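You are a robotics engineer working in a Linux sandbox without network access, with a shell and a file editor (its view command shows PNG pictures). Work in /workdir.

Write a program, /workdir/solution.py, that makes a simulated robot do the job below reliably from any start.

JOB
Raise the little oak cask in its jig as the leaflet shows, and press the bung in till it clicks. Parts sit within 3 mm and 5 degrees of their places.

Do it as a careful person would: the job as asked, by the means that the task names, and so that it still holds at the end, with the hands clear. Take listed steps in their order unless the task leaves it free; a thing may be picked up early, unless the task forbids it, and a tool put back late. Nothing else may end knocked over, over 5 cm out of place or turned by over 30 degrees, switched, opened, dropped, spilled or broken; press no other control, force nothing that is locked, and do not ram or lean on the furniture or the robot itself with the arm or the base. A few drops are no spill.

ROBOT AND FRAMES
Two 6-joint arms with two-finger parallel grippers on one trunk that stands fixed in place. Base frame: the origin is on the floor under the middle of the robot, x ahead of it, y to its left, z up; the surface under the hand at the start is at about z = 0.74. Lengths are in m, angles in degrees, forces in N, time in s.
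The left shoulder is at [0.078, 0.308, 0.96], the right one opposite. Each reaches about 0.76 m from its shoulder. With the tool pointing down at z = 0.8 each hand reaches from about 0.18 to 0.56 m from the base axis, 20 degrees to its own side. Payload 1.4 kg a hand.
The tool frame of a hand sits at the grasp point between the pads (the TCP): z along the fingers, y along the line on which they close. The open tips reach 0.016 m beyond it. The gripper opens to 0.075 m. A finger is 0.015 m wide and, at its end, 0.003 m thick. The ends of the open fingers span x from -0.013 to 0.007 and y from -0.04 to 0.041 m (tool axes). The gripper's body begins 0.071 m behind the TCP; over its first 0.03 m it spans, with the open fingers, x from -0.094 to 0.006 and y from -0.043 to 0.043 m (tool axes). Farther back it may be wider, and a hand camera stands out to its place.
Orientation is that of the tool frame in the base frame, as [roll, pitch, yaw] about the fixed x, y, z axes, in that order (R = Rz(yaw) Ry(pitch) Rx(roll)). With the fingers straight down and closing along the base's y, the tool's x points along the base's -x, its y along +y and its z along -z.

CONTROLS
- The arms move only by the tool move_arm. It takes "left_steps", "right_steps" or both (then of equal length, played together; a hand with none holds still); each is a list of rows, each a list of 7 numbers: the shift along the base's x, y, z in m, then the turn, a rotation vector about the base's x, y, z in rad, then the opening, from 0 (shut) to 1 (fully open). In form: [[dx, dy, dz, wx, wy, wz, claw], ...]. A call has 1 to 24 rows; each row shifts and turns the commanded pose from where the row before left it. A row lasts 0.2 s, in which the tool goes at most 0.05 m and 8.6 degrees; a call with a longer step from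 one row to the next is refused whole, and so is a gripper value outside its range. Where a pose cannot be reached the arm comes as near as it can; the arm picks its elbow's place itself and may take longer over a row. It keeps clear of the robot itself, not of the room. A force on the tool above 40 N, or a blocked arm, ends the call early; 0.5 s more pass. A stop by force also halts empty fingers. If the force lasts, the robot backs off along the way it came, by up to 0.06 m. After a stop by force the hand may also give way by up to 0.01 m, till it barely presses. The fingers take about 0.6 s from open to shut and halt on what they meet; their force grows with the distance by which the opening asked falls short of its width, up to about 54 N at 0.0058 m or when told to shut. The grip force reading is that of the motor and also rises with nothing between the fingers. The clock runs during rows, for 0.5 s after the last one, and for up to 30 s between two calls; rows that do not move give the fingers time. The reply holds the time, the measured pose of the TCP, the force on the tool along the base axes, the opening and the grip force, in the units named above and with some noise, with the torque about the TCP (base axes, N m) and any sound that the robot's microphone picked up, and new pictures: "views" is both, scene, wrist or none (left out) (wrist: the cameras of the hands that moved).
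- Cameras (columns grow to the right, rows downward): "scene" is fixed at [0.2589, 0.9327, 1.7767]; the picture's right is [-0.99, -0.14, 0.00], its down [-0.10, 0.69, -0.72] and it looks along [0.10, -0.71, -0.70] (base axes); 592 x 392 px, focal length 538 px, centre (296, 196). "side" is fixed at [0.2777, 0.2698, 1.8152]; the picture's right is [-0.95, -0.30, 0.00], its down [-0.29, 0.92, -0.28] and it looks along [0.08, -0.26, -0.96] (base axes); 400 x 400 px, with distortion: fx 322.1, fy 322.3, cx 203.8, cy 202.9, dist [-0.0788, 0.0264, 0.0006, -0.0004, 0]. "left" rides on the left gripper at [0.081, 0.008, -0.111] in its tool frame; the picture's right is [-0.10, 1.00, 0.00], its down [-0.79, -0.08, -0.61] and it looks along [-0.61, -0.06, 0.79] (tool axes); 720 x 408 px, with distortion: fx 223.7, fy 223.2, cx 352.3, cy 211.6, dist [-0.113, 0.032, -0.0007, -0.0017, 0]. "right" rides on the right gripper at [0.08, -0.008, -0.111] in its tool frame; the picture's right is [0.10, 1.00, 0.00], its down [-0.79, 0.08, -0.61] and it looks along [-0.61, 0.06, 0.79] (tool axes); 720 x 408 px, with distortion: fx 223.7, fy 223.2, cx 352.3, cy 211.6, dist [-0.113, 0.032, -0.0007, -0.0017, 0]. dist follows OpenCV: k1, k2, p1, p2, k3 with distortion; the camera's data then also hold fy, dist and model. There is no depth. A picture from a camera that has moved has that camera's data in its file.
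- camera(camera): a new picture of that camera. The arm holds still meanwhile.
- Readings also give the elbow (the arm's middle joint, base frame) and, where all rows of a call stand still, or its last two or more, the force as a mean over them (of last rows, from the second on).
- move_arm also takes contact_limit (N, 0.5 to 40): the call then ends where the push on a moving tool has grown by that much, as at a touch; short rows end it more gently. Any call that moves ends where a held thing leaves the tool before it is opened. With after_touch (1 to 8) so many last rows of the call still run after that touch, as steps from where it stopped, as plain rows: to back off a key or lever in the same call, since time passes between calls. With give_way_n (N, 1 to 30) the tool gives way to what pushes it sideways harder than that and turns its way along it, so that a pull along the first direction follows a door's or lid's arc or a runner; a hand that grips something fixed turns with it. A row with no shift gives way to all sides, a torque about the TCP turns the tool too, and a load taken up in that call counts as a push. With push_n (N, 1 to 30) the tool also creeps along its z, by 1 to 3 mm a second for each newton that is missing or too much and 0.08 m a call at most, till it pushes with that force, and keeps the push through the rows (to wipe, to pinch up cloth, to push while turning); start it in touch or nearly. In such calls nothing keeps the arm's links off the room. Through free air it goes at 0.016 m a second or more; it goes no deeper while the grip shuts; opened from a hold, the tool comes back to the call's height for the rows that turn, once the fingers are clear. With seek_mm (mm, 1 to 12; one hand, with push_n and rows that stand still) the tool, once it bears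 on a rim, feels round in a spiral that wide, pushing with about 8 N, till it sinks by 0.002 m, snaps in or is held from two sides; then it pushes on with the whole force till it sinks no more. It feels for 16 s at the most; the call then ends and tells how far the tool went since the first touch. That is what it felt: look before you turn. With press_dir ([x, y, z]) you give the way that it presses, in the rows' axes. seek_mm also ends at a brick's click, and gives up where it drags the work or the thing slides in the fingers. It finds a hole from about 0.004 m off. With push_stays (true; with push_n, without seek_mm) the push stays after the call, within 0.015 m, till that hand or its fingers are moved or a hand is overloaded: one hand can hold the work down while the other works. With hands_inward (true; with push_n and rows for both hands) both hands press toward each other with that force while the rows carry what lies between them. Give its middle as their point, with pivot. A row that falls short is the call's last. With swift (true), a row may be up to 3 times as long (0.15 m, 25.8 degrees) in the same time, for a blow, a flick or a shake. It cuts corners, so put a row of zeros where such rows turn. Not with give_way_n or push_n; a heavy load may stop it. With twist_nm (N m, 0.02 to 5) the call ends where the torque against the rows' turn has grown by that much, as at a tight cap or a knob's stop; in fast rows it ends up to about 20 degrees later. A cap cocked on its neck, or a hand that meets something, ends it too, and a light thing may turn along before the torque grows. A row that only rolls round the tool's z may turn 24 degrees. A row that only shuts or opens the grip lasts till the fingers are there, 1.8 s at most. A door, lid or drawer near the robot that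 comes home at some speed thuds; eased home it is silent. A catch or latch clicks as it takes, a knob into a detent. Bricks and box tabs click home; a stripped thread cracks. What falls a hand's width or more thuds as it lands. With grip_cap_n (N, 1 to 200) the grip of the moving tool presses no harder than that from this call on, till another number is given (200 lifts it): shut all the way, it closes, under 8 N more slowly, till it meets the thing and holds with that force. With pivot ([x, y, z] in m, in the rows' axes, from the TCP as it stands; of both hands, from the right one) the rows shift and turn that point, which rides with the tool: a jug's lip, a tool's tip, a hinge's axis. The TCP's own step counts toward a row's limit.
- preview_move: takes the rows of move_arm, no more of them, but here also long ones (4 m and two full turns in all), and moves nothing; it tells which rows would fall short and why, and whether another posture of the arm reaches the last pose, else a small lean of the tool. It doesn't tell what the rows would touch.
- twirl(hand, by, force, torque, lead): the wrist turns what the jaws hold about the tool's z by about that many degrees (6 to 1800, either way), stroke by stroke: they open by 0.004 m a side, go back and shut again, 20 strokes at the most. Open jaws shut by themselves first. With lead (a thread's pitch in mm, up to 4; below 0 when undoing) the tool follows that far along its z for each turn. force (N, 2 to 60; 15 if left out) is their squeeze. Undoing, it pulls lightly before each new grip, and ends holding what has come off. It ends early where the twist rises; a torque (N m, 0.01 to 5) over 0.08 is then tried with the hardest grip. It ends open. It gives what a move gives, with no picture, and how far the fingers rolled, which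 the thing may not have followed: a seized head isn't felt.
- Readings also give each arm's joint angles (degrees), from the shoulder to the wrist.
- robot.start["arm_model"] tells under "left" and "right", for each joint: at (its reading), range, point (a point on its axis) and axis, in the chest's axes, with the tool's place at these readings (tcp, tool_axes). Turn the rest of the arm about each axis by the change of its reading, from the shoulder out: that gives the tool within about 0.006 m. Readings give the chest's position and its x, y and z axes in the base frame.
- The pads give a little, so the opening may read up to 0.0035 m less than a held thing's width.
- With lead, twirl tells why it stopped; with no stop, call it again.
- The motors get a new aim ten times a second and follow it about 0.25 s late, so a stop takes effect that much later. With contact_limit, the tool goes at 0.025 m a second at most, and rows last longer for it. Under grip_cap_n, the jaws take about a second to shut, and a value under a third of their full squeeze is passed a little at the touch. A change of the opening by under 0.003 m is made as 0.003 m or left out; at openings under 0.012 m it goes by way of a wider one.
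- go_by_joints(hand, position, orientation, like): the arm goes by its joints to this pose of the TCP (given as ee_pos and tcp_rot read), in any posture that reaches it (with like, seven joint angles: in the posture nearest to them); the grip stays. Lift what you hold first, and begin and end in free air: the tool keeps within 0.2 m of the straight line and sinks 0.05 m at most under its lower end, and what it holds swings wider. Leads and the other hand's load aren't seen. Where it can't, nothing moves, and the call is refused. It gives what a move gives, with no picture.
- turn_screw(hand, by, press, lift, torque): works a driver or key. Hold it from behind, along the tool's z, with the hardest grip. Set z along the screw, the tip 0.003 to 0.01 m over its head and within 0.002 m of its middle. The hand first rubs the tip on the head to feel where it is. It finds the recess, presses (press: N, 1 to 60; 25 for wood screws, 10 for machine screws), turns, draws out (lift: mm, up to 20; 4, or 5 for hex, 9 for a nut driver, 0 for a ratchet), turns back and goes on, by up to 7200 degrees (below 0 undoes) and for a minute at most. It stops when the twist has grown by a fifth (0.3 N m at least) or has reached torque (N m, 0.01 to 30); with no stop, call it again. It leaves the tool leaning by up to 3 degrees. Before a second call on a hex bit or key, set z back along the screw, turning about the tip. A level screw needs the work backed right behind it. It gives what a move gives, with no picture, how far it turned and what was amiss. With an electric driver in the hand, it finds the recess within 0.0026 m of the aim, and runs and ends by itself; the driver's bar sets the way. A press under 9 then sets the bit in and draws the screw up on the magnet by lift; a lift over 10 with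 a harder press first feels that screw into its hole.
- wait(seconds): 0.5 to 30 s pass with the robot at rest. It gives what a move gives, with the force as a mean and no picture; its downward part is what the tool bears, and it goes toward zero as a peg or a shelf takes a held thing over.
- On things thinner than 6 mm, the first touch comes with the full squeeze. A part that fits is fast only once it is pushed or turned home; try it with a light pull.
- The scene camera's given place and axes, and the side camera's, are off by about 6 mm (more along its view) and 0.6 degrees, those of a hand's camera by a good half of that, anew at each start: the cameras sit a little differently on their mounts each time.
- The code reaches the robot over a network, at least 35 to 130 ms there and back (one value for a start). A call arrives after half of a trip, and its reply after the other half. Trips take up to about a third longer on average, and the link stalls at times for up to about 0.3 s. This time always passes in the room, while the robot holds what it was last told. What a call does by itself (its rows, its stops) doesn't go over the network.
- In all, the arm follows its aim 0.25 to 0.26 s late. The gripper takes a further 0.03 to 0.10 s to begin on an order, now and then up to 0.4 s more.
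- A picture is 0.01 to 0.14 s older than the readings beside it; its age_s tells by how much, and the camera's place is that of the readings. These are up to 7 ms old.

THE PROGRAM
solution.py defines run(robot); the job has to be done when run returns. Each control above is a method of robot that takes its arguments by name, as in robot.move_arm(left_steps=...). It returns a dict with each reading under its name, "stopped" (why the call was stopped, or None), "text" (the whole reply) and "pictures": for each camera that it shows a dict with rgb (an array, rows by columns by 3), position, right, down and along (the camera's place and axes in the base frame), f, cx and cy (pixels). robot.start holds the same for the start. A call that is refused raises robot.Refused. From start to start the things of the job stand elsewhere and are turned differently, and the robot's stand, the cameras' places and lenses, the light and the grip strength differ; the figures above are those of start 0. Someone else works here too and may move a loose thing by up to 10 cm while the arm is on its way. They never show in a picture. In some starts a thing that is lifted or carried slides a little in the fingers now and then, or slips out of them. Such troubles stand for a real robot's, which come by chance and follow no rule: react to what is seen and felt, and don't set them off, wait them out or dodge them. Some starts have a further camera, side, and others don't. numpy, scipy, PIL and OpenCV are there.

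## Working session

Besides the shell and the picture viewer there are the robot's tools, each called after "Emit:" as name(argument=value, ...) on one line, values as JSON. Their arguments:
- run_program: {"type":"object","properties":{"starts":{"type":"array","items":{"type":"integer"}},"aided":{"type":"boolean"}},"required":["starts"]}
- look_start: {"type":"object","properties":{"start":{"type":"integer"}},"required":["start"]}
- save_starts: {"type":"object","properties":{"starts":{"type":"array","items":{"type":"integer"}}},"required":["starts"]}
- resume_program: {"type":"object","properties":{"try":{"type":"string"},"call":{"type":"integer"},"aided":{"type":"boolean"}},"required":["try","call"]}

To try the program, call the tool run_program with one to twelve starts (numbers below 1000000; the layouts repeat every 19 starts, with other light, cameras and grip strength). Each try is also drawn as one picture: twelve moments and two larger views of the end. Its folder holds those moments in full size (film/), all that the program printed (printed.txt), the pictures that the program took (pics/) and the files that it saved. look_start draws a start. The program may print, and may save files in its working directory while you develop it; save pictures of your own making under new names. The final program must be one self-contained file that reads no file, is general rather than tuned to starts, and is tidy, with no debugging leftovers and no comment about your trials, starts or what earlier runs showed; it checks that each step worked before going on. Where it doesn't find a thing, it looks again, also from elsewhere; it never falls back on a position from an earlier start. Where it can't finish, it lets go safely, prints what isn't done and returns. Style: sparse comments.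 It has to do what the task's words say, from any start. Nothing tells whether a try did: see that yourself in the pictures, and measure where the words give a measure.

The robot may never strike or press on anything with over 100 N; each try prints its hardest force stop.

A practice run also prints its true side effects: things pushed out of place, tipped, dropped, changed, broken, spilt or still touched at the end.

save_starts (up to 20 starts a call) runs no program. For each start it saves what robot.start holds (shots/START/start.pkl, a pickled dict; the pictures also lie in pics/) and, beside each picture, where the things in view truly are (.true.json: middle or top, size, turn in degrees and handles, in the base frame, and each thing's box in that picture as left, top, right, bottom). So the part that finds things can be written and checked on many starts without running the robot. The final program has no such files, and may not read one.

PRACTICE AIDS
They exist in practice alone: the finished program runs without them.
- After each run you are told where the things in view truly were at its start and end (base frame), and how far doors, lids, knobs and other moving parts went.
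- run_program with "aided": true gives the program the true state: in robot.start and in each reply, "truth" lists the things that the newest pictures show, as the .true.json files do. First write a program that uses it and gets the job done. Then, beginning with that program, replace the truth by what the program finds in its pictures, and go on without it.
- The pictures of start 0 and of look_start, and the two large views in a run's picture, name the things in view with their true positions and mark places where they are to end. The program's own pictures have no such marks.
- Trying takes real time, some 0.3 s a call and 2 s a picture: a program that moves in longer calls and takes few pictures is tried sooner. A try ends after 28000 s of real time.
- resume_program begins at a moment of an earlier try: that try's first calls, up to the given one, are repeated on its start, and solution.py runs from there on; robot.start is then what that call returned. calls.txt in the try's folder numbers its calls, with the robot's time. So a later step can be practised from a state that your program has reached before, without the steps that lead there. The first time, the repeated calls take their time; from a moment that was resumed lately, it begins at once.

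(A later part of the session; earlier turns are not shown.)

```bash
cd /workdir && cat src/i_bench.py src/h_room.py src/e_kit.py; cat t40.py; cat final.py
```

```text
KIT = {'jig': 1, 'rack': 2, 'head': 1, 'bottom': 1, 'small hoop': 2, 'large hoop': 2, 'bung': 1, 'stave': 9}
LOOSE = ('head', 'bottom', 'small hoop', 'large hoop', 'bung', *FALLEN)
YAWS = {'jig': range(-40, 50, 20), 'rack': (-3, 0, 3), 'stave on its back': range(0, 180, 6),
        'stave on its face': range(0, 180, 6), 'stave on its side': range(0, 360, 6),
        'bung on its side': range(0, 360, 15)}


def rib_turn(picture, camera, T):
    """The turn that lines the bottom up with the way its rib and grain run in the picture."""
    span = np.arange(-27, 28) * MM
    X = box(span, span, [0.026]).reshape(len(span), len(span), 3)
    gx, gy = np.gradient(sample(picture.tone, picture.lens.pixels(apply(inv(camera) @ T, X)))[..., 0])
    return np.angle(((gx + 1j * gy) ** 2)[norm(X[..., :2], axis=2) < 0.027].sum(), deg=True) / 2


def in_sight(picture, camera, thing):
    """Whether the thing lies in the picture and shows a fair part of its outline."""
    inside = picture.lens.inside(picture.lens.pixels(apply(inv(camera) @ thing.T, thing.mesh.dots)), 2)
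    alone = Scene(picture.lens, camera, [(thing.mesh, thing.T)]).outline(0)
    return inside.mean() > 0.8 and thing.shown > max(0.4 * len(alone['X']), 10)


def gone(picture, camera, thing):
    """Whether a thing is not there though the camera looks well down on its place."""
    sight = (camera - thing.T)[:3, 3]
    return thing.seen < 0.3 and sight[2] > 0.7 * norm(sight) and in_sight(picture, camera, thing)


class Failed(Exception):
    """The job cannot go on."""


class Awkward(Failed):
    """No grip suits both the place where a part lies and the one where it is to go."""


class Setback(Exception):
    """A step has not worked out, but may be tried again."""


class Bench:
    """Both hands and all things on the table, as far as they are known."""

    def __init__(self, robot):
        self.est, self.things, self.lost = Filter(), [], None
        self.left, self.right = Hand(robot, 'left', self.est), Hand(robot, 'right', self.est)
        self.left.mate, self.right.mate = self.right, self.left

    def all(self, kind):
        return [thing for thing in self.things if thing.kind == kind]

    def hiding(self, hand, things=()):
        return [Fingers(hand), Fingers(hand.mate)] + [t for t in self.things if t not in things]

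    def look(self, hand, rough=False):
        """Takes a picture and brings everything in it up to date."""
        picture = hand.photo()
        self.update(hand, picture, self.things, rough)
        return picture

    def watch(self, hand, *things):
        """Looks, allowing that these things, and what the hand holds, may have moved."""
        things = [t for t in (hand.held,) + things if t]
        for thing in things:
            thing.stir()
        picture = self.look(hand)
        for thing in things:
            if thing.seen < 0.65 and thing.shown > 15:
                self.regain(hand, picture, thing, spread([3, 0.7, 3], [2, 4, 2]) if thing.held else spread(2, 3))
        return picture

    def regain(self, hand, picture, thing, sigma):
        """Takes it that a thing has moved by about that much, if this explains the picture better."""
        saved = self.est.x.copy(), self.est.P.copy(), thing.seen, thing.shown
        thing.shake(sigma)
        self.update(hand, picture, [thing], rough=True)
        if thing.seen < max(saved[2] + 0.1, 0.45) or thing.shown < 0.6 * saved[3]:
            self.est.x, self.est.P, thing.seen, thing.shown = saved
        else:
            note('regained', thing.kind, saved[2], thing.seen, (self.est.x - saved[0])[thing.at] / spread(1, 1))

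    def update(self, hand, picture, things, rough=False):
        align(self.est, hand, picture, things, self.hiding(hand, things), rough)

    def vacant(self, kind, mesh, T):
        """Whether a thing could lie there, given the others on the table; a fallen one may lie across a loose one."""
        own = ConvexHull(apply(T, mesh.dots)[:, :2])
        for other in self.things:
            if not (other.held or kind in FALLEN and other.kind in LOOSE):
                inside = (apply(other.T, other.mesh.dots)[:, :2] @ own.equations[:, :2].T + own.equations[:, 2]).max(1)
                if inside.min() < -0.012 or norm((other.T - T)[:2, 3]) < 0.04:
                    return False
        return True

    def candidates(self, picture, camera, kind, y):
        """The three likeliest poses of a thing of that kind on a stretch of the table, each after its merit."""
        mesh, height = STOCKED if kind == 'rack' else MESH[kind], TABLE_Z + JIG_HEIGHT * (kind == 'jig')
        tiles = box(np.arange(-1.5, 1 if 'stave' in kind else 2), (-1, 0, 1), [0]) * 0.11 + (0.47, y, height)
        found = sorted((hunt(picture, camera, mesh, pose(tile, turn('z', yaw)), 0.055)
                        for tile in tiles for yaw in YAWS.get(kind, [0])), key=lambda f: -f[0])
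        for T in [T for merit, T in found if merit > 0.33 and self.vacant(kind, mesh, T)][:3]:
            yaws = range(-8, 9, 2) if kind in YAWS else [rib_turn(picture, camera, T) if kind == 'bottom' else 0]
            yield max((hunt(picture, camera, mesh, T @ pose(R=turn('z', yaw)), 0.004, 0.001, 200) for yaw in yaws),
                      key=lambda f: f[0])

    def find(self, hand, picture, forms, y):
        """Looks for a thing in any of these forms on the stretch of the table about y."""
        found = [(merit, kind, T) for kind in forms for merit, T in self.candidates(picture, hand.camera(), kind, y)]
        note('candidates', ['%.2f %s %d %d %d' % (m, k[-4:], *T[:2, 3] * 1000, bearing(T)) for m, k, T in found] if self.lost else '')
        for _, kind, T in sorted(found, key=lambda f: -f[0]):
            options = [('long rack', PITCH / 2), ('long rack', -PITCH / 2), ('short rack', 0)]
            for name, shift in options if kind == 'rack' else [(kind, 0)]:
                saved = self.est.x.copy(), self.est.P.copy()
                new = self.suppose(name, T @ pose((0, shift, 0)))
                self.update(hand, picture, new + self.things)
                in_view = all(in_sight(picture, hand.camera(), t) for t in new)
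                if in_view and min(t.seen for t in new) > (0.45 if kind == 'rack' else 0.6):
                    self.things += new
                    return True
                self.est.x, self.est.P = saved
                if not in_view:
                    break
        return False

    def suppose(self, kind, T):
        askew = 3 * (kind in FALLEN)
        things = [Thing(self.est, kind, T, spread([40, 40, askew], [askew, askew, 5]))]
        for slot in SLOTS.get(kind, []):
            things.append(Thing(self.est, 'stave', T @ slot, np.zeros(6)))
            things[-1].put(T @ slot, spread([1, 1, 0.2], [0.3, 0.6, 2]), follows=things[0].motion())
        return things

    def missing(self, kinds=KIT):
        return [kind for kind in kinds if sum(kind in t.kind for t in self.things) < KIT[kind]]

    def scan(self, hand, picture, y):
        """Adds the parts of the kit that a picture shows."""
        align(self.est, hand, picture, [Fingers(hand)], rough=True)
        if self.things:
            self.update(hand, picture, self.things, rough=True)
            self.things = [t for t in self.things if t.kind not in LOOSE or t.carrier or not gone(picture, hand.camera(), t)]
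        for kind in self.missing():
            forms = [kind] * (kind != 'stave') + [form for form in FALLEN if FALLEN[form][0] == kind == self.lost]
            while kind in self.missing() and self.find(hand, picture, forms, y):
                pass
            if not self.things:
                return
class Solid:
    """A convex piece of the hand or of what it holds, in the tool's frame."""

    def __init__(self, points):
        hull = ConvexHull(points)
        self.corners = hull.points[hull.vertices]
        self.planes = np.unique(hull.equations.round(5), axis=0).astype('f4')
        self.middle = self.corners.mean(0)
        self.size = norm(self.corners - self.middle, axis=1).max()

    def distance(self, tools, points, far, floor):
        """How far it is from the floor and from the points at each pose of the tool; below zero it cuts them."""
        out = np.minimum((tools[:, 2, :3] @ self.corners.T).min(1) + tools[:, 2, 3] - floor, far)
        middle = tools[:, :3, :3] @ self.middle + tools[:, :3, 3]
        i, j = np.nonzero(cdist(middle, points) < self.size + far)
        local = np.einsum('nab,na->nb', tools[i, :3, :3], points[j] - tools[i, :3, 3])
        np.minimum.at(out, i, (local @ self.planes[:, :3].T + self.planes[:, 3]).max(1))
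        return out


def finger_solids(width, first=0):
    outline = finger_outline(width)
    return [Solid(outline[a:b].reshape(-1, 3) * (1, side, 1)) for a, b in [(0, 3), (2, 4), (3, 5)][first:]
            for side in (1, -1)]


BODY = [Solid(box(*np.array(spans) * MM)) for spans in [
    ((-94, 13), (-57, 57), (-105, -57)), ((-82, -6), (-40, 40), (-215, -105)), ((-10, 88), (-14, 14), (-127, -111))]]


def crust(things):
    """Points on the things, about 5 mm apart, for the hand to keep clear of."""
    points = np.vstack([apply(t.T, t.mesh.dots) for t in things] + [np.zeros((1, 3))])
    return points[points[:, 2] > TABLE_Z + 0.006]


def clearance(solids, tools, points, far=0.03, floor=TABLE_Z):
    tools = np.reshape(tools, (-1, 4, 4))
    return np.min([s.distance(tools, points, far, floor) for s in solids], 0)


def skeleton(chain, q):
    """Points along the forearm, the hand and its camera."""
    T, joints, _ = chain.frames(q)
    ends = [joints[..., 2, :], joints[..., 3, :]] + [T[..., :3, :3] @ p + T[..., :3, 3] for p in np.array(
        [(-0.044, 0, -0.19), (-0.044, 0, -0.08), (0, 0, -0.02), (0.05, 0, -0.118)])]
    return np.stack([a + (b - a) * t for a, b in zip(ends, ends[1:]) for t in (0.25, 0.5, 0.75, 1)], -2)


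def between(a, b, step):
    n = int(np.ceil(np.abs(b - a).max() / step)) + 1
    return a + (b - a) * np.linspace(0, 1, n + 1)[1:, None]
JIG_HEIGHT, STAVE_HEIGHT, RING, PITCH, RACK_FLOOR = np.array([16, 140, 47, 56, 8]) * MM


def round_thing(profile, stuff, n=48):
    return lathe(np.array(profile) * MM, stuff, n)


def prism(outline, ys, stuff):
    return loft([[(x * MM, y * MM, z * MM) for x, z in outline] for y in ys], stuff)


def jig_mesh():
    post = [(73, 0), (73, 46), (64, 46), (60.4, 40), (60.4, 36), (58, 36), (58, 12), (55.4, 6), (55.4, 0)]
    posts = [moved(prism(post, (-6, 6), GREEN), pose(R=turn('z', a))) for a in range(45, 360, 90)]
    plate = [(0.1, -4), (15.5, -4), (16.4, 0), (78, 0), (78, -15.8), (0.1, -15.8)]
    return Mesh(round_thing(plate, GREEN, 64), *posts)


def rack_piece(count):
    half = count * 28 + 3.4
    channel = [(-18.8, 0), (18.8, 0), (18.8, 49.3), (8.4, 49.3), (8.4, 8), (-8.4, 8), (-8.4, 49.3), (-18.8, 49.3)]
    return prism(channel, np.linspace(-half, half, 2 * count), GREEN)


def rack_slots(count):
    return [pose((0.0013, (k - (count - 1) / 2) * PITCH, RACK_FLOOR), turn('z', 180)) for k in range(count)]


def stave_piece():
    """The origin is the middle of the foot; x points out of the cask."""
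    half = [(0, 51, 2), (8, 51, 0), (15.8, 51, 0), (15.85, 53.4, 0), (33, 55.8, 0), (50, 56.2, 0), (50.05, 58.4, 0)]
    levels = half + [(70, 59.7, 0)] + [(140 - z, outer, inset) for z, outer, inset in half[::-1]]
    rings = []
    for z, outer, inset in levels:
        arcs = [(r, a * (19.9 - np.degrees(inset / r))) for r, way in ((outer, 1), (42.7, -1))
                for a in way * np.linspace(-1, 1, 5)]
        rings.append([polar(r * MM, a) + (-RING, 0, z * MM) for r, a in arcs])
    return loft(rings, [OAK] * 5 + [CHAR] * 4 + [OAK])


def hoop_mesh(radius, height, stuff):
    return Mesh(round_thing([(radius - 1.7, 0), (radius, 0), (radius, height), (radius - 1.7, height)], stuff))


def finger_outline(width):
    # Rows: height, back edge, front edge, inner face, outer face.
    levels = np.array([(16, -3.8, 7, 0.1, 2.7), (4, -13.8, 7.2, 0, 4.5), (-15, -30, 7.6, 0.8, 8.3),
                       (-35, -47.4, 8, 1.7, 16.4), (-57, -86, 8.4, 2.6, 24.9)]) * MM
    return np.array([[(a, i, z), (b, i, z), (b, o, z), (a, o, z)] for z, a, b, i, o in levels]) + (0, width / 2, 0)


def hand_mesh(width):
    finger = finger_outline(width) - (0.0014, 0, 0.0023)
    body = [[(x, y * (0.032 + max(width / 2, 0.025)), z) for x, y in [(-0.094, -1), (0.013, -1), (0.013, 1), (-0.094, 1)]]
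            for z in (-0.13, -0.052)]
    return Mesh(loft(finger, FINGER), loft(finger * (1, -1, 1), FINGER), loft(body, HIDDEN))


MESH = {
    'jig': jig_mesh(),
    'stave': Mesh(stave_piece(), creases=False),
    'long rack': Mesh(rack_piece(5)),
    'short rack': Mesh(rack_piece(4)),
    'small hoop': hoop_mesh(54, 16, BLACK),
    'large hoop': hoop_mesh(59, 14, STEEL),
    'bottom': Mesh(round_thing([(0.1, 0), (14, 0), (14, 8.5), (42, 8.5), (42, 18), (39.3, 20.7), (0.1, 20.7)], OAK),
                   prism([(-7.8, 20.7), (7.8, 20.7), (7.8, 34), (-7.8, 34)], (-31.6, 31.6), OAK)),
    'head': Mesh(round_thing([(11.6, 0), (39.3, 0), (42, 2.7), (42, 8), (52.5, 8), (52.5, 13.6), (51.2, 15.1),
                              (19.7, 15.1), (19.7, 29), (11.6, 29)], OAK)),
    'bung': Mesh(round_thing([(0.1, 0), (8.55, 0), (10.3, 4.7), (10.3, 14.1), (13.6, 14.1), (13.6, 26), (11.3, 28),
                              (0.1, 28)], RED, 24), creases=False),
}
# How a part may lie when it has fallen over: its kind, and its pose on the table with its top towards y.
FALLEN = {'stave on its back': ('stave', pose((0, -0.07, 0.0127), turn('yz', (90, 90)))),
          'stave on its face': ('stave', pose((0, -0.07, 0.0069), turn('zyz', (180, 90, 90)))),
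          'stave on its side': ('stave', pose((0, -0.07, 0.016), turn('zx', (200, -90)))),
          'bung on its side': ('bung', pose((0, -0.02, 0.0136), turn('yz', (90, 90))))}
MESH.update({form: Mesh((apply(T, MESH[kind].V), MESH[kind].F, MESH[kind].stuff), creases=False)
             for form, (kind, T) in FALLEN.items()})
SLOTS = {'long rack': rack_slots(5), 'short rack': rack_slots(4)}
STOCKED = Mesh(rack_piece(4), *[moved(stave_piece(), T) for T in rack_slots(4)])
from see import *
import time
np.set_printoptions(precision=2,suppress=True,linewidth=220)
job=state('032_start1',99);S,L,N=pickle.load(open('runs/032_start1/log.pkl','rb'))
cam={s[0]:s[2] for s in S}
for n,f in (397,448),(399,450),(401,453):
    p=Picture(pic(f'runs/032_start1/pics/{f}_left.png'));t0=time.time()
    print(n,['%.2f %s %d %d %d'%(m,k[-4:],*T[:2,3]*1000,bearing(T)) for k in FALLEN if 'stave' in k for m,T in job.candidates(p,cam[n],k,.06)],time.time()-t0)
def best(thing,hold,ways):
    out=[]
    for hand in job.left,job.right:
        pl,w=job.effort(hand,np.eye(4),ways,hold.grips,hold.opening,job.obstacles(thing));ta=job.effort(hand,thing.T,ways_out(thing),hold.grips,hold.opening,job.obstacles(thing))[0]
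        c=pl+ta+hold.drawback;k=c.argmin();g=hold.grips[k]
        out.append('%s %.2f (%.2f+%.2f) k %d'%(hand.name,c[k],ta[k],pl[k],k) if c[k]<9 else '-')
    return out,pl
form='stave on its side';kind,lie=FALLEN[form];hold=EASY_HOLDS[form]
ways=Ways([s@pose(np.array([(1,0,18),(1.7,0,31),(2.5,0,55)])*MM)@inv(lie) for s in job.free_slots()])
print(job.effort(job.left,np.eye(4),ways,hold.grips,hold.opening,job.obstacles())[0].reshape(2,-1))
for x,y,yaw in (.332,.044,117),(.332,.044,297),(.415,.263,79),(.41,.26,0),(.38,.2,0),(.38,.2,180),(.38,.06,0),(.41,.15,45),(.41,.15,135),(.41,.15,225),(.40,.15,270),(.40,.3,315):
    t=Thing(job.est,form,pose((x,y,.74),turn('z',yaw)),np.zeros(6));t0=time.time()
    sp=level_ways([a@b@c for a,b,c in product([pose((.38,yy,.74)) for yy in(.1,.2,.3)],spins(0,180),alike(form))],2,20,45)
    print(form,x,y,yaw,best(t,hold,ways)[0],'shift',best(t,hold,sp)[0],round(time.time()-t0,1))
# builds the final solution.py: no notes
import ast,glob,sys
src='\n\n'.join(open(f).read() for f in sorted(glob.glob('src/*.py')))
lines=src.split('\n');drop=set()
def dev(n):
    return isinstance(n,ast.Expr) and isinstance(n.value,ast.Call) and ast.unparse(n.value.func) in('note','self.leans') or isinstance(n,ast.FunctionDef) and n.name=='leans'
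for node in ast.walk(ast.parse(src)):
    for field in('body','orelse'):
        b=getattr(node,field,None)
        if isinstance(b,list):
            for n in b:
                if dev(n): drop|=set(range(n.lineno-1,n.end_lineno+isinstance(n,ast.FunctionDef)))
            if b and all(map(dev,b)) and not dev(node):
                assert field=='orelse',b[0].lineno
                drop.add(b[0].lineno-2)
out='\n'.join(l for i,l in enumerate(lines) if i not in drop)
ast.parse(out);assert 'note(' not in out
open(sys.argv[1] if sys.argv[1:] else 'solution.py','w').write(out)
print(len(out.split('\n')),'lines; longest',max(map(len,out.split('\n'))))
```

```bash
cd /workdir && cat src/a_math.py src/b_chain.py src/c_arm.py src/g_hand.py
```

```text
from contextlib import suppress
from itertools import product

import cv2
import numpy as np
from scipy.optimize import linear_sum_assignment
from scipy.sparse.csgraph import dijkstra
from scipy.spatial import ConvexHull
from scipy.spatial.distance import cdist
from scipy.spatial.transform import Rotation as Rot

MM = 0.001
inv = np.linalg.inv
norm = np.linalg.norm


def pose(p=(0, 0, 0), R=np.eye(3)):
    T = np.zeros(np.broadcast_shapes(np.shape(p)[:-1], np.shape(R)[:-2]) + (4, 4))
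    T[..., :3, :3], T[..., :3, 3], T[..., 3, 3] = R, p, 1
    return T


def turn(axis, deg):
    return Rot.from_euler(axis, deg, degrees=True).as_matrix()


def apply(T, X):
    return np.asarray(X) @ T[:3, :3].T + T[:3, 3]


def twist(v):
    return pose(v[..., :3], Rot.from_rotvec(v[..., 3:]).as_matrix())


def gap(A, B):
    """Shift and rotation vector, in the outer frame, that take pose A to pose B."""
    return np.r_[B[:3, 3] - A[:3, 3], Rot.from_matrix(B[:3, :3] @ A[:3, :3].T).as_rotvec()]


def nudge(T, v):
    return pose(T[..., :3, 3] + v[..., :3], Rot.from_rotvec(v[..., 3:]).as_matrix() @ T[..., :3, :3])


def spread(shift_mm, turn_deg):
    return np.r_[np.broadcast_to(shift_mm, 3) * MM, np.radians(np.broadcast_to(turn_deg, 3))]


def raised(T, dz):
    return pose((0, 0, dz)) @ T


def downward(yaw, lean=0):
    """Tool axes with the fingers down, leaning towards the heading yaw."""
    return turn('yz', [180 - lean, yaw])


def bearing(T):
    return np.degrees(np.arctan2(T[1, 0], T[0, 0]))


def wrap(deg):
    return (deg + 180) % 360 - 180


def polar(r, deg):
    return np.array([r * np.cos(np.radians(deg)), r * np.sin(np.radians(deg)), 0])


def box(*spans):
    """All combinations of the values."""
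    return np.stack(np.meshgrid(*spans, indexing='ij'), -1).reshape(-1, len(spans))
class Chain:
    """Kinematics of one arm: a turntable, three parallel joints and a two-joint wrist."""
    USED = [0, 1, 3, 4, 5, 6]

    def __init__(self, model, chest):
        self.zero = np.array(model['at'])[self.USED]
        self.range = np.array(model['range'])[self.USED]
        self.point = apply(chest, np.array(model['point'])[self.USED])
        axis = np.array(model['axis'])[self.USED] @ chest[:3, :3].T
        self.axis = axis / norm(axis, axis=1)[:, None]
        self.tool = chest @ pose(model['tcp'], Rot.from_matrix(np.array(model['tool_axes']).T).as_matrix())
        self.cross = np.cross(np.eye(3), self.axis[:, None])
        self.tool, self.point, self.axis = self.frames(np.array([0, 0, 90, 0, 90, 0]))
        self.zero = np.array([0., 0, 90, 0, 90, 0])
        self.cross = np.cross(np.eye(3), self.axis[:, None])
        p, a = self.point, self.axis
        wrist = p[4] + a[4] * ((p[5] - p[4]) @ a[4])
        self.wrist = apply(inv(self.tool), wrist)
        links = np.diff(np.vstack([p[1:4], wrist])[:, ::2], axis=0)
        self.length, self.slant = norm(links, axis=1), np.arctan2(*links.T)

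    def frames(self, q):
        """Tool pose, and a point and the direction of each joint axis, for one posture or a stack of them."""
        angles = np.radians(q - self.zero)[..., None, None]
        R = np.eye(3) + np.sin(angles) * self.cross + (1 - np.cos(angles)) * (self.cross @ self.cross)
        links = pose(self.point - np.einsum('...kij,kj->...ki', R, self.point), R)
        for k in range(1, 6):
            links[..., k, :, :] = links[..., k - 1, :, :] @ links[..., k, :, :]
        points, axes = (np.einsum('...kij,kj->...ki', links[..., :3, :3], v) for v in (self.point, self.axis))
        return links[..., 5, :, :] @ self.tool, points + links[..., :3, 3], axes

    def fk(self, q):
        return self.frames(q)[0]

    def jacobian(self, q, at=None):
        """Shift of a point that rides with the tool, and the tool's turn, for a degree of each joint."""
        T, points, axes = self.frames(q)
        return np.radians(np.hstack([np.cross(axes, (T[:3, 3] if at is None else at) - points), axes]).T)

    def ik(self, T):
        """Elbow-up joint angles for one pose or a stack of them; NaN beyond reach."""
        R = T[..., :3, :3]
        w = T[..., :3, 3] + R @ self.wrist - self.point[0]
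        heading = np.arctan2(w[..., 1], w[..., 0])
        ahead = np.stack([np.cos(heading), np.sin(heading), 0 * heading], -1)
        side = np.cross([0, 0, 1], ahead)
        z = R[..., 2]
        pitch = np.arctan2((z * ahead).sum(-1), z[..., 2]) % (2 * np.pi)
        normal = ahead * np.cos(pitch)[..., None] - np.array([0, 0, 1]) * np.sin(pitch)[..., None]
        shoulder = self.point[1] - self.point[0]
        l1, l2, l3 = self.length
        x = np.hypot(w[..., 0], w[..., 1]) - shoulder[0] - l3 * np.sin(pitch)
        y = w[..., 2] - shoulder[2] - l3 * np.cos(pitch)
        c = (x * x + y * y - l1 * l1 - l2 * l2) / (2 * l1 * l2)
        bend = np.arccos(np.where(np.abs(c) < 1, c, np.nan))
        upper = np.arctan2(x, y) - np.arctan2(l2 * np.sin(bend), l1 + l2 * np.cos(bend))
        q2 = upper - self.slant[0]
        q3 = upper + bend - self.slant[1] - q2
        hand = self.axis[0, 2]
        roll = np.arctan2(-(R[..., 1] * normal).sum(-1), (R[..., 0] * normal).sum(-1))
        q = [heading * hand, q2, q3, pitch - self.slant[2] - q2 - q3, -np.arcsin((z * side).sum(-1)) * hand, roll * hand]
        return np.degrees(np.stack(q, -1)) + self.zero

    def margin(self, q):
        """Degrees left to the nearest joint limit."""
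        return np.nan_to_num(np.minimum(q - self.range[:, 0], self.range[:, 1] - q), nan=-99).min(-1)
OPEN = 0.075
MASSES = np.array([1.0, 0.45, 0.4, 0.6])
# For each joint, in degrees and degrees per N m of load: its lag in motion, the kick that frees it, and its droop.
FRICTION = np.array([(0.33, 0.46, 0.49, 0.51, 0.55, 0.54), (0, 0.11, 0.09, 0.65, 1.36, 0)])
STICTION = np.array([(0.35, -0.2, 0.8, 1.0, 1.15, 1.1), (0, 0.3, 0.2, 1.0, 2.4, 0)])
DROOP = np.array([0, 0.04, 0.07, 0.11, 0.9, 0])
# Its free play, how far it goes for a degree of kick beyond that, and the scatter of such a step.
PLAY = np.array([0.175, 0.075, 0.01, 0.03, 0.1, 0.07])
GAIN = np.array([1, 0.7, 0.6, 0.5, 0.57, 0.57])
SCATTER = np.array([0.1, 0.13, 0.25, 0.14, 0.07, 0.08])
# How closely it comes to rest where it should.
RESTING = np.array([0.15, 0.27, 0.45, 0.42, 0.2, 0.2])


class Halted(Exception):
    """The robot ended a call early."""


class Arm:
    """One arm, driven in joint space so that the joints' friction and play can be made up for."""

    def __init__(self, robot, name):
        self.robot, self.name = robot, name
        self.chain = Chain(robot.start['arm_model'][name], pose(robot.start['chest position']))
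        self.aim, self.doubt, self.mate = self.reading(robot.start), np.zeros((6, 6)), None
        self.q = self.motor = self.angles(robot.start)
        self.reply, self.width, self.opening = robot.start, robot.start[name + '_width'], OPEN
        self.lag, self.kick = np.zeros((2, 6)), np.zeros((2, 6))
        self.heard, self.lost = '', False

    def reading(self, reply):
        return pose(reply[self.name + '_ee_pos'], turn('xyz', reply[self.name + '_tcp_rot']))

    def angles(self, reply):
        """The motors' angles, refined by the reading of the tool's pose."""
        q, noise = np.array(reply[self.name + '_joint angles'])[Chain.USED], spread(0.17, 0.04)
        miss, J = gap(self.chain.fk(q), self.reading(reply)), self.chain.jacobian(q) / noise[:, None]
        return q + np.linalg.solve(J.T @ J + np.eye(6) / 0.035 ** 2, J.T @ (miss / noise))

    def read(self, reply):
        self.reply, self.width = reply, reply[self.name + '_width']
        before, self.motor = self.motor, self.angles(reply)
        moved = np.where(np.abs(self.motor - before) > 0.08, self.motor - before, 0)
        self.q = self.motor + np.clip(self.q - before - moved, -PLAY, PLAY)

    def call(self, rows, **options):
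        rows = [[*np.array(v, float).tolist(), float(self.opening / OPEN)] for v in rows]
        reply = self.robot.move_arm(**{self.name + '_steps': rows}, **options)
        self.read(reply)
        self.heard += reply.get('heard') or ''
        if reply['stopped']:
            self.lost |= 'left the tool' in reply['stopped']
            self.mate.read(reply)
            self.mate.forget()
        if reply['stopped'] or 'out of reach' in reply['text']:
            self.forget()
            raise Halted(reply['stopped'] or 'a pose was out of reach')

    def forget(self):
        """A stop leaves the commanded pose at about the measured one."""
        self.aim, self.doubt = self.reading(self.reply), np.diag(spread(2, 0.4) ** 2)

    def recall(self, miss, moved):
        """Where the joints come to rest tells where the commanded pose really is."""
        H = inv(self.chain.jacobian(self.q))[moved]
        gain = self.doubt @ H.T @ inv(H @ self.doubt @ H.T + np.diag(RESTING[moved] ** 2))
        self.aim, self.doubt = nudge(self.aim, gain @ miss[moved]), self.doubt - gain @ H @ self.doubt

    def send(self, aims, **options):
        rows = []
        aims = np.clip(aims, *(self.chain.range + (0.3, -0.3)).T)
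        aims[:, 2] = np.maximum(aims[:, 2], 22)
        for T in self.chain.fk(aims):
            v = gap(self.aim, T)
            for left in range(int(max(norm(v[:3]) / 0.048, norm(v[3:]) / 0.145)) + 1, 0, -1):
                v = gap(self.aim, T) / left
                # The robot takes rows to 0.1 mm and 0.01 degrees.
                rows.append(np.r_[v[:3].round(4), np.radians(np.degrees(v[3:]).round(2))])
                self.aim = nudge(self.aim, rows[-1])
        for part in np.array_split(rows, (len(rows) + 23) // 24):
            self.call(part, **options)

    def torque(self, q):
        """Rough torque of the arm's own weight about each joint."""
        T, p, axes = self.chain.frames(q)
        wrist = apply(T, self.chain.wrist)
        middles = np.array([(p[2] + p[3]) / 2, (p[3] + wrist) / 2, wrist, apply(T, (-0.04, 0, -0.1))])
        carried = np.arange(6)[:, None] <= np.arange(2, 6)
        levers = ((middles - p[:, None]) * (MASSES * carried)[..., None]).sum(1)
        return (np.cross(levers, (0, 0, -9.81)) * axes).sum(1)

    def lead(self, q, way=0, table=FRICTION):
        """How far the aim has to be ahead of each motor to move it this way, or to leave it at ease."""
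        load = self.torque(q)
        return way * (table[0] + table[1] * np.abs(load)) - DROOP * load

    def follow(self, path, rest=3, **options):
        """Goes along joint angles, one for each row, leading every joint by its lag."""
        aims, last, begun, way = [], self.q, self.q, np.zeros(6)
        for q in path:
            now = np.where(np.abs(q - last) > 0.02, np.sign(q - last), way)
            begun, way = np.where(now == way, begun, last), now
            side = (way > 0).astype(int), np.arange(6)
            lead = self.lead(q, way) + np.where(way == 0, self.motor - self.q, way * PLAY + self.lag[side])
            aims += [q + lead] if aims else [last + lead, q + lead]
            last = q
        self.send(aims + aims[-1:] * rest, **options)
        moved = (self.motor - begun) * way > 0.5
        self.q = np.where(moved, self.motor - way * PLAY, self.q)
        if rest and np.abs(last - self.q).max() < 2.5:
            self.recall(self.q - last, moved)
        if rest and np.abs(last - self.q).max() < 1.2:
            self.lag[side] += 0.06 * moved * (last - self.q)

    def tap(self, change):
        """Small steps of some joints, each by a kick that lasts one row."""
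        way, before = np.sign(change), self.motor
        side = (way > 0).astype(int), np.arange(6)
        goal = np.where(way == 0, before, self.q + change + way * PLAY)
        size = np.abs(goal - before)
        kick, rest = before + self.lead(goal, way, STICTION) + way * (size / GAIN + self.kick[side]), goal + self.lead(goal)
        rest[0] = kick[0]
        self.send([kick, rest, rest])
        self.kick *= 0.98
        self.kick[side] += np.abs(way) * np.clip(0.5 * (size - (self.motor - before) * way), -0.15, 0.15)
        self.kick = np.clip(self.kick, -0.4, 0.7)

    def relax(self):
        self.send([self.motor + self.lead(self.motor)])

    def fingers(self, opening, **options):
        self.opening = min(opening, OPEN)
        self.call(np.zeros((2, 6)), **options)

    def clicked(self):
        return 'snap' in self.heard or 'click' in self.heard

    def photo(self):
        self.call(np.zeros((1, 6)), views='wrist')
        return Picture(self.reply['pictures'][self.name])
SAG = np.array([0, 0.04, 0, 0.22, 0.18, 0])
LONGEST_TAP = np.array([1, 0.8, 0.9, 1, 1.2, 1.5])
STIFFNESS, LONGEST_LEAD, WRIST_LEAD = np.radians([80, 80, 80, 10, 10, 10]), 10.5, 8.5
SLOP = np.array([0.09, 0.07, 0.07, 0.1, 0.08, 0.1])


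class Hand(Arm):
    """An arm whose true place is learnt from its camera: joint offsets, sag, its stand and the camera's seat."""

    def __init__(self, robot, name, est):
        super().__init__(robot, name)
        self.est, self.held = est, None
        self.mount = inv(self.aim) @ camera_pose(robot.start['pictures'][name])
        self.offset, self.sag, self.slop, self.stand, self.tip, self.seat = (est.add(np.array(sigma)) for sigma in (
            [0.6, 0.9, 0.6, 3, 1.5, 3], [0, 0.04, 0.06, 0.15, 0.12, 0], SLOP,
            spread([13, 4, 5], [0.3, 0.8, 0]), spread(1, 0), spread(2.6, 0.3)))
        cube = apply(self.mount, box((-0.012, 0.012), (-0.012, 0.012), (-0.024, 0)))
        self.body = BODY + [Solid(cube)]

    def read(self, reply):
        before = self.motor
        super().read(reply)
        moved = np.maximum(np.abs(self.motor - before) - 0.1, 0)
        self.est.fade(self.slop, np.exp(-moved / 15 - moved.sum() / 60 - 0.01), SLOP)

    def errors(self):
        """What is to be added to the joint angles, and the poses that go before and after the chain."""
        x, foot = self.est.x, pose(self.chain.point[0])
        angles = x[self.offset] + x[self.slop] + (SAG + x[self.sag]) * self.torque(self.q)
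        return angles, foot @ twist(x[self.stand]) @ inv(foot), twist(x[self.tip])

    def tool(self, q=None):
        angles, before, after = self.errors()
        return before @ self.chain.fk((self.q if q is None else q) + angles) @ after

    T = property(tool)

    def solve(self, T):
        angles, before, after = self.errors()
        return self.chain.ik(inv(before) @ T @ inv(after)) - angles

    def camera(self):
        return self.tool() @ self.mount @ twist(self.est.x[self.seat])

    def motion(self):
        """How the tool moves with each estimated value."""
        J, T = np.zeros((6, len(self.est.x))), self.tool()
        angles, before, _ = self.errors()
        joints = at_origin(before[:3, 3]) @ both(before[:3, :3]) @ self.chain.jacobian(self.q + angles, np.zeros(3))
        J[:, self.offset] = J[:, self.slop] = joints
        J[:, self.sag] = joints * self.torque(self.q)
        J[:, self.stand], J[:, self.tip] = at_origin(self.chain.point[0]), at_origin(T[:3, 3]) @ both(T[:3, :3])
        return J

    def camera_motion(self):
        J, T = self.motion(), self.camera()
        J[:, self.seat] = at_origin(T[:3, 3]) @ both(T[:3, :3])
        return J

    def through(self, *poses, step=0.008, **options):
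        """Goes along straight lines from pose to pose, in rows of about that length."""
        path = []
        for a, b in zip((self.tool(),) + poses, poses):
            v = gap(a, b)
            path += list(self.solve(nudge(a, v * eased(int(max(norm(v[:3]) / step, norm(v[3:]) / 0.04)) + 2)[:, None])))
        if self.chain.margin(np.array(path)).min() < 0.3:
            raise Halted('a pose was out of reach')
        self.follow(path, **options)

    def rise(self, height):
        """Goes straight up, tipping the tool away from the shoulder as far as the arm's reach calls for."""
        side = np.cross(self.T[:3, 3] - self.chain.point[0], (0, 0, 1))
        tools = nudge(raised(self.T, height), np.outer(np.radians(range(0, 25, 2)), np.r_[0, 0, 0, side / norm(side)]))
        q = self.solve(tools)
        self.through(tools[np.argmax((self.chain.margin(q) > 1) & (q[:, 2] > 28))])

    def bear(self, posture, at, force):
        """Presses down at a point: the shoulder drives, and the other joints keep their posture and take their share.

        What is too much for the wrist is taken off it by pushing a little ahead as well.
        """
        angles, before, _ = self.errors()
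        leads = np.degrees(self.chain.jacobian(self.q + angles, apply(inv(before), at))[:3]) / STIFFNESS
        share, ahead = -force * leads[2], (at - self.chain.point[0])[:2] @ leads[:2]
        share -= ahead / ahead[3] * max(share[3] - WRIST_LEAD, 0)
        shoulder = np.eye(6)[1]
        aim = np.where(shoulder, self.motor, posture) + self.lead(self.motor, shoulder * (force > 0)) + share
        self.send([np.clip(aim, self.motor - LONGEST_LEAD, self.motor + LONGEST_LEAD)] * 3)

    def trim(self, goal, weights, at=np.eye(4), tries=7):
        """Taps the joints till the weighted miss of a frame that rides with the tool is below one.

        Returns the number of taps.
        """
        choices = (np.arange(1, 64)[:, None] >> np.arange(6)) & 1
        for taps in range(tries):
            miss = gap(self.T @ at, goal)
            if norm(miss[:3]) > 0.014 or norm(miss[3:]) > np.radians(4):
                self.through(goal @ inv(at))
                return taps + 1
            miss = weights @ miss
            J = weights @ self.chain.jacobian(self.q, (self.chain.fk(self.q) @ at)[:3, 3])
            A = J * choices[:, None]
            steps = np.linalg.solve(A.transpose(0, 2, 1) @ A + 0.2 * np.eye(6), (miss @ A)[..., None])[..., 0]
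            scatter = choices * (SCATTER + 0.15 * np.abs(steps)) * norm(J, axis=0)
            left = norm(miss - steps @ J.T, axis=1)
            cost = np.where(left < 0.75 * norm(miss), left ** 2 + 0.5 * (scatter ** 2).sum(1), np.inf)
            if norm(miss) < 1 or cost.min() == np.inf:
                return taps
            step = steps[cost.argmin()] * choices[cost.argmin()]
            self.tap(step / max(np.abs(step / LONGEST_TAP).max(), 1))
        return tries


def eased(count):
    t = np.linspace(0, 1, count + 1)[1:]
    return 0.5 * t + 0.5 * t * t * (3 - 2 * t)
```

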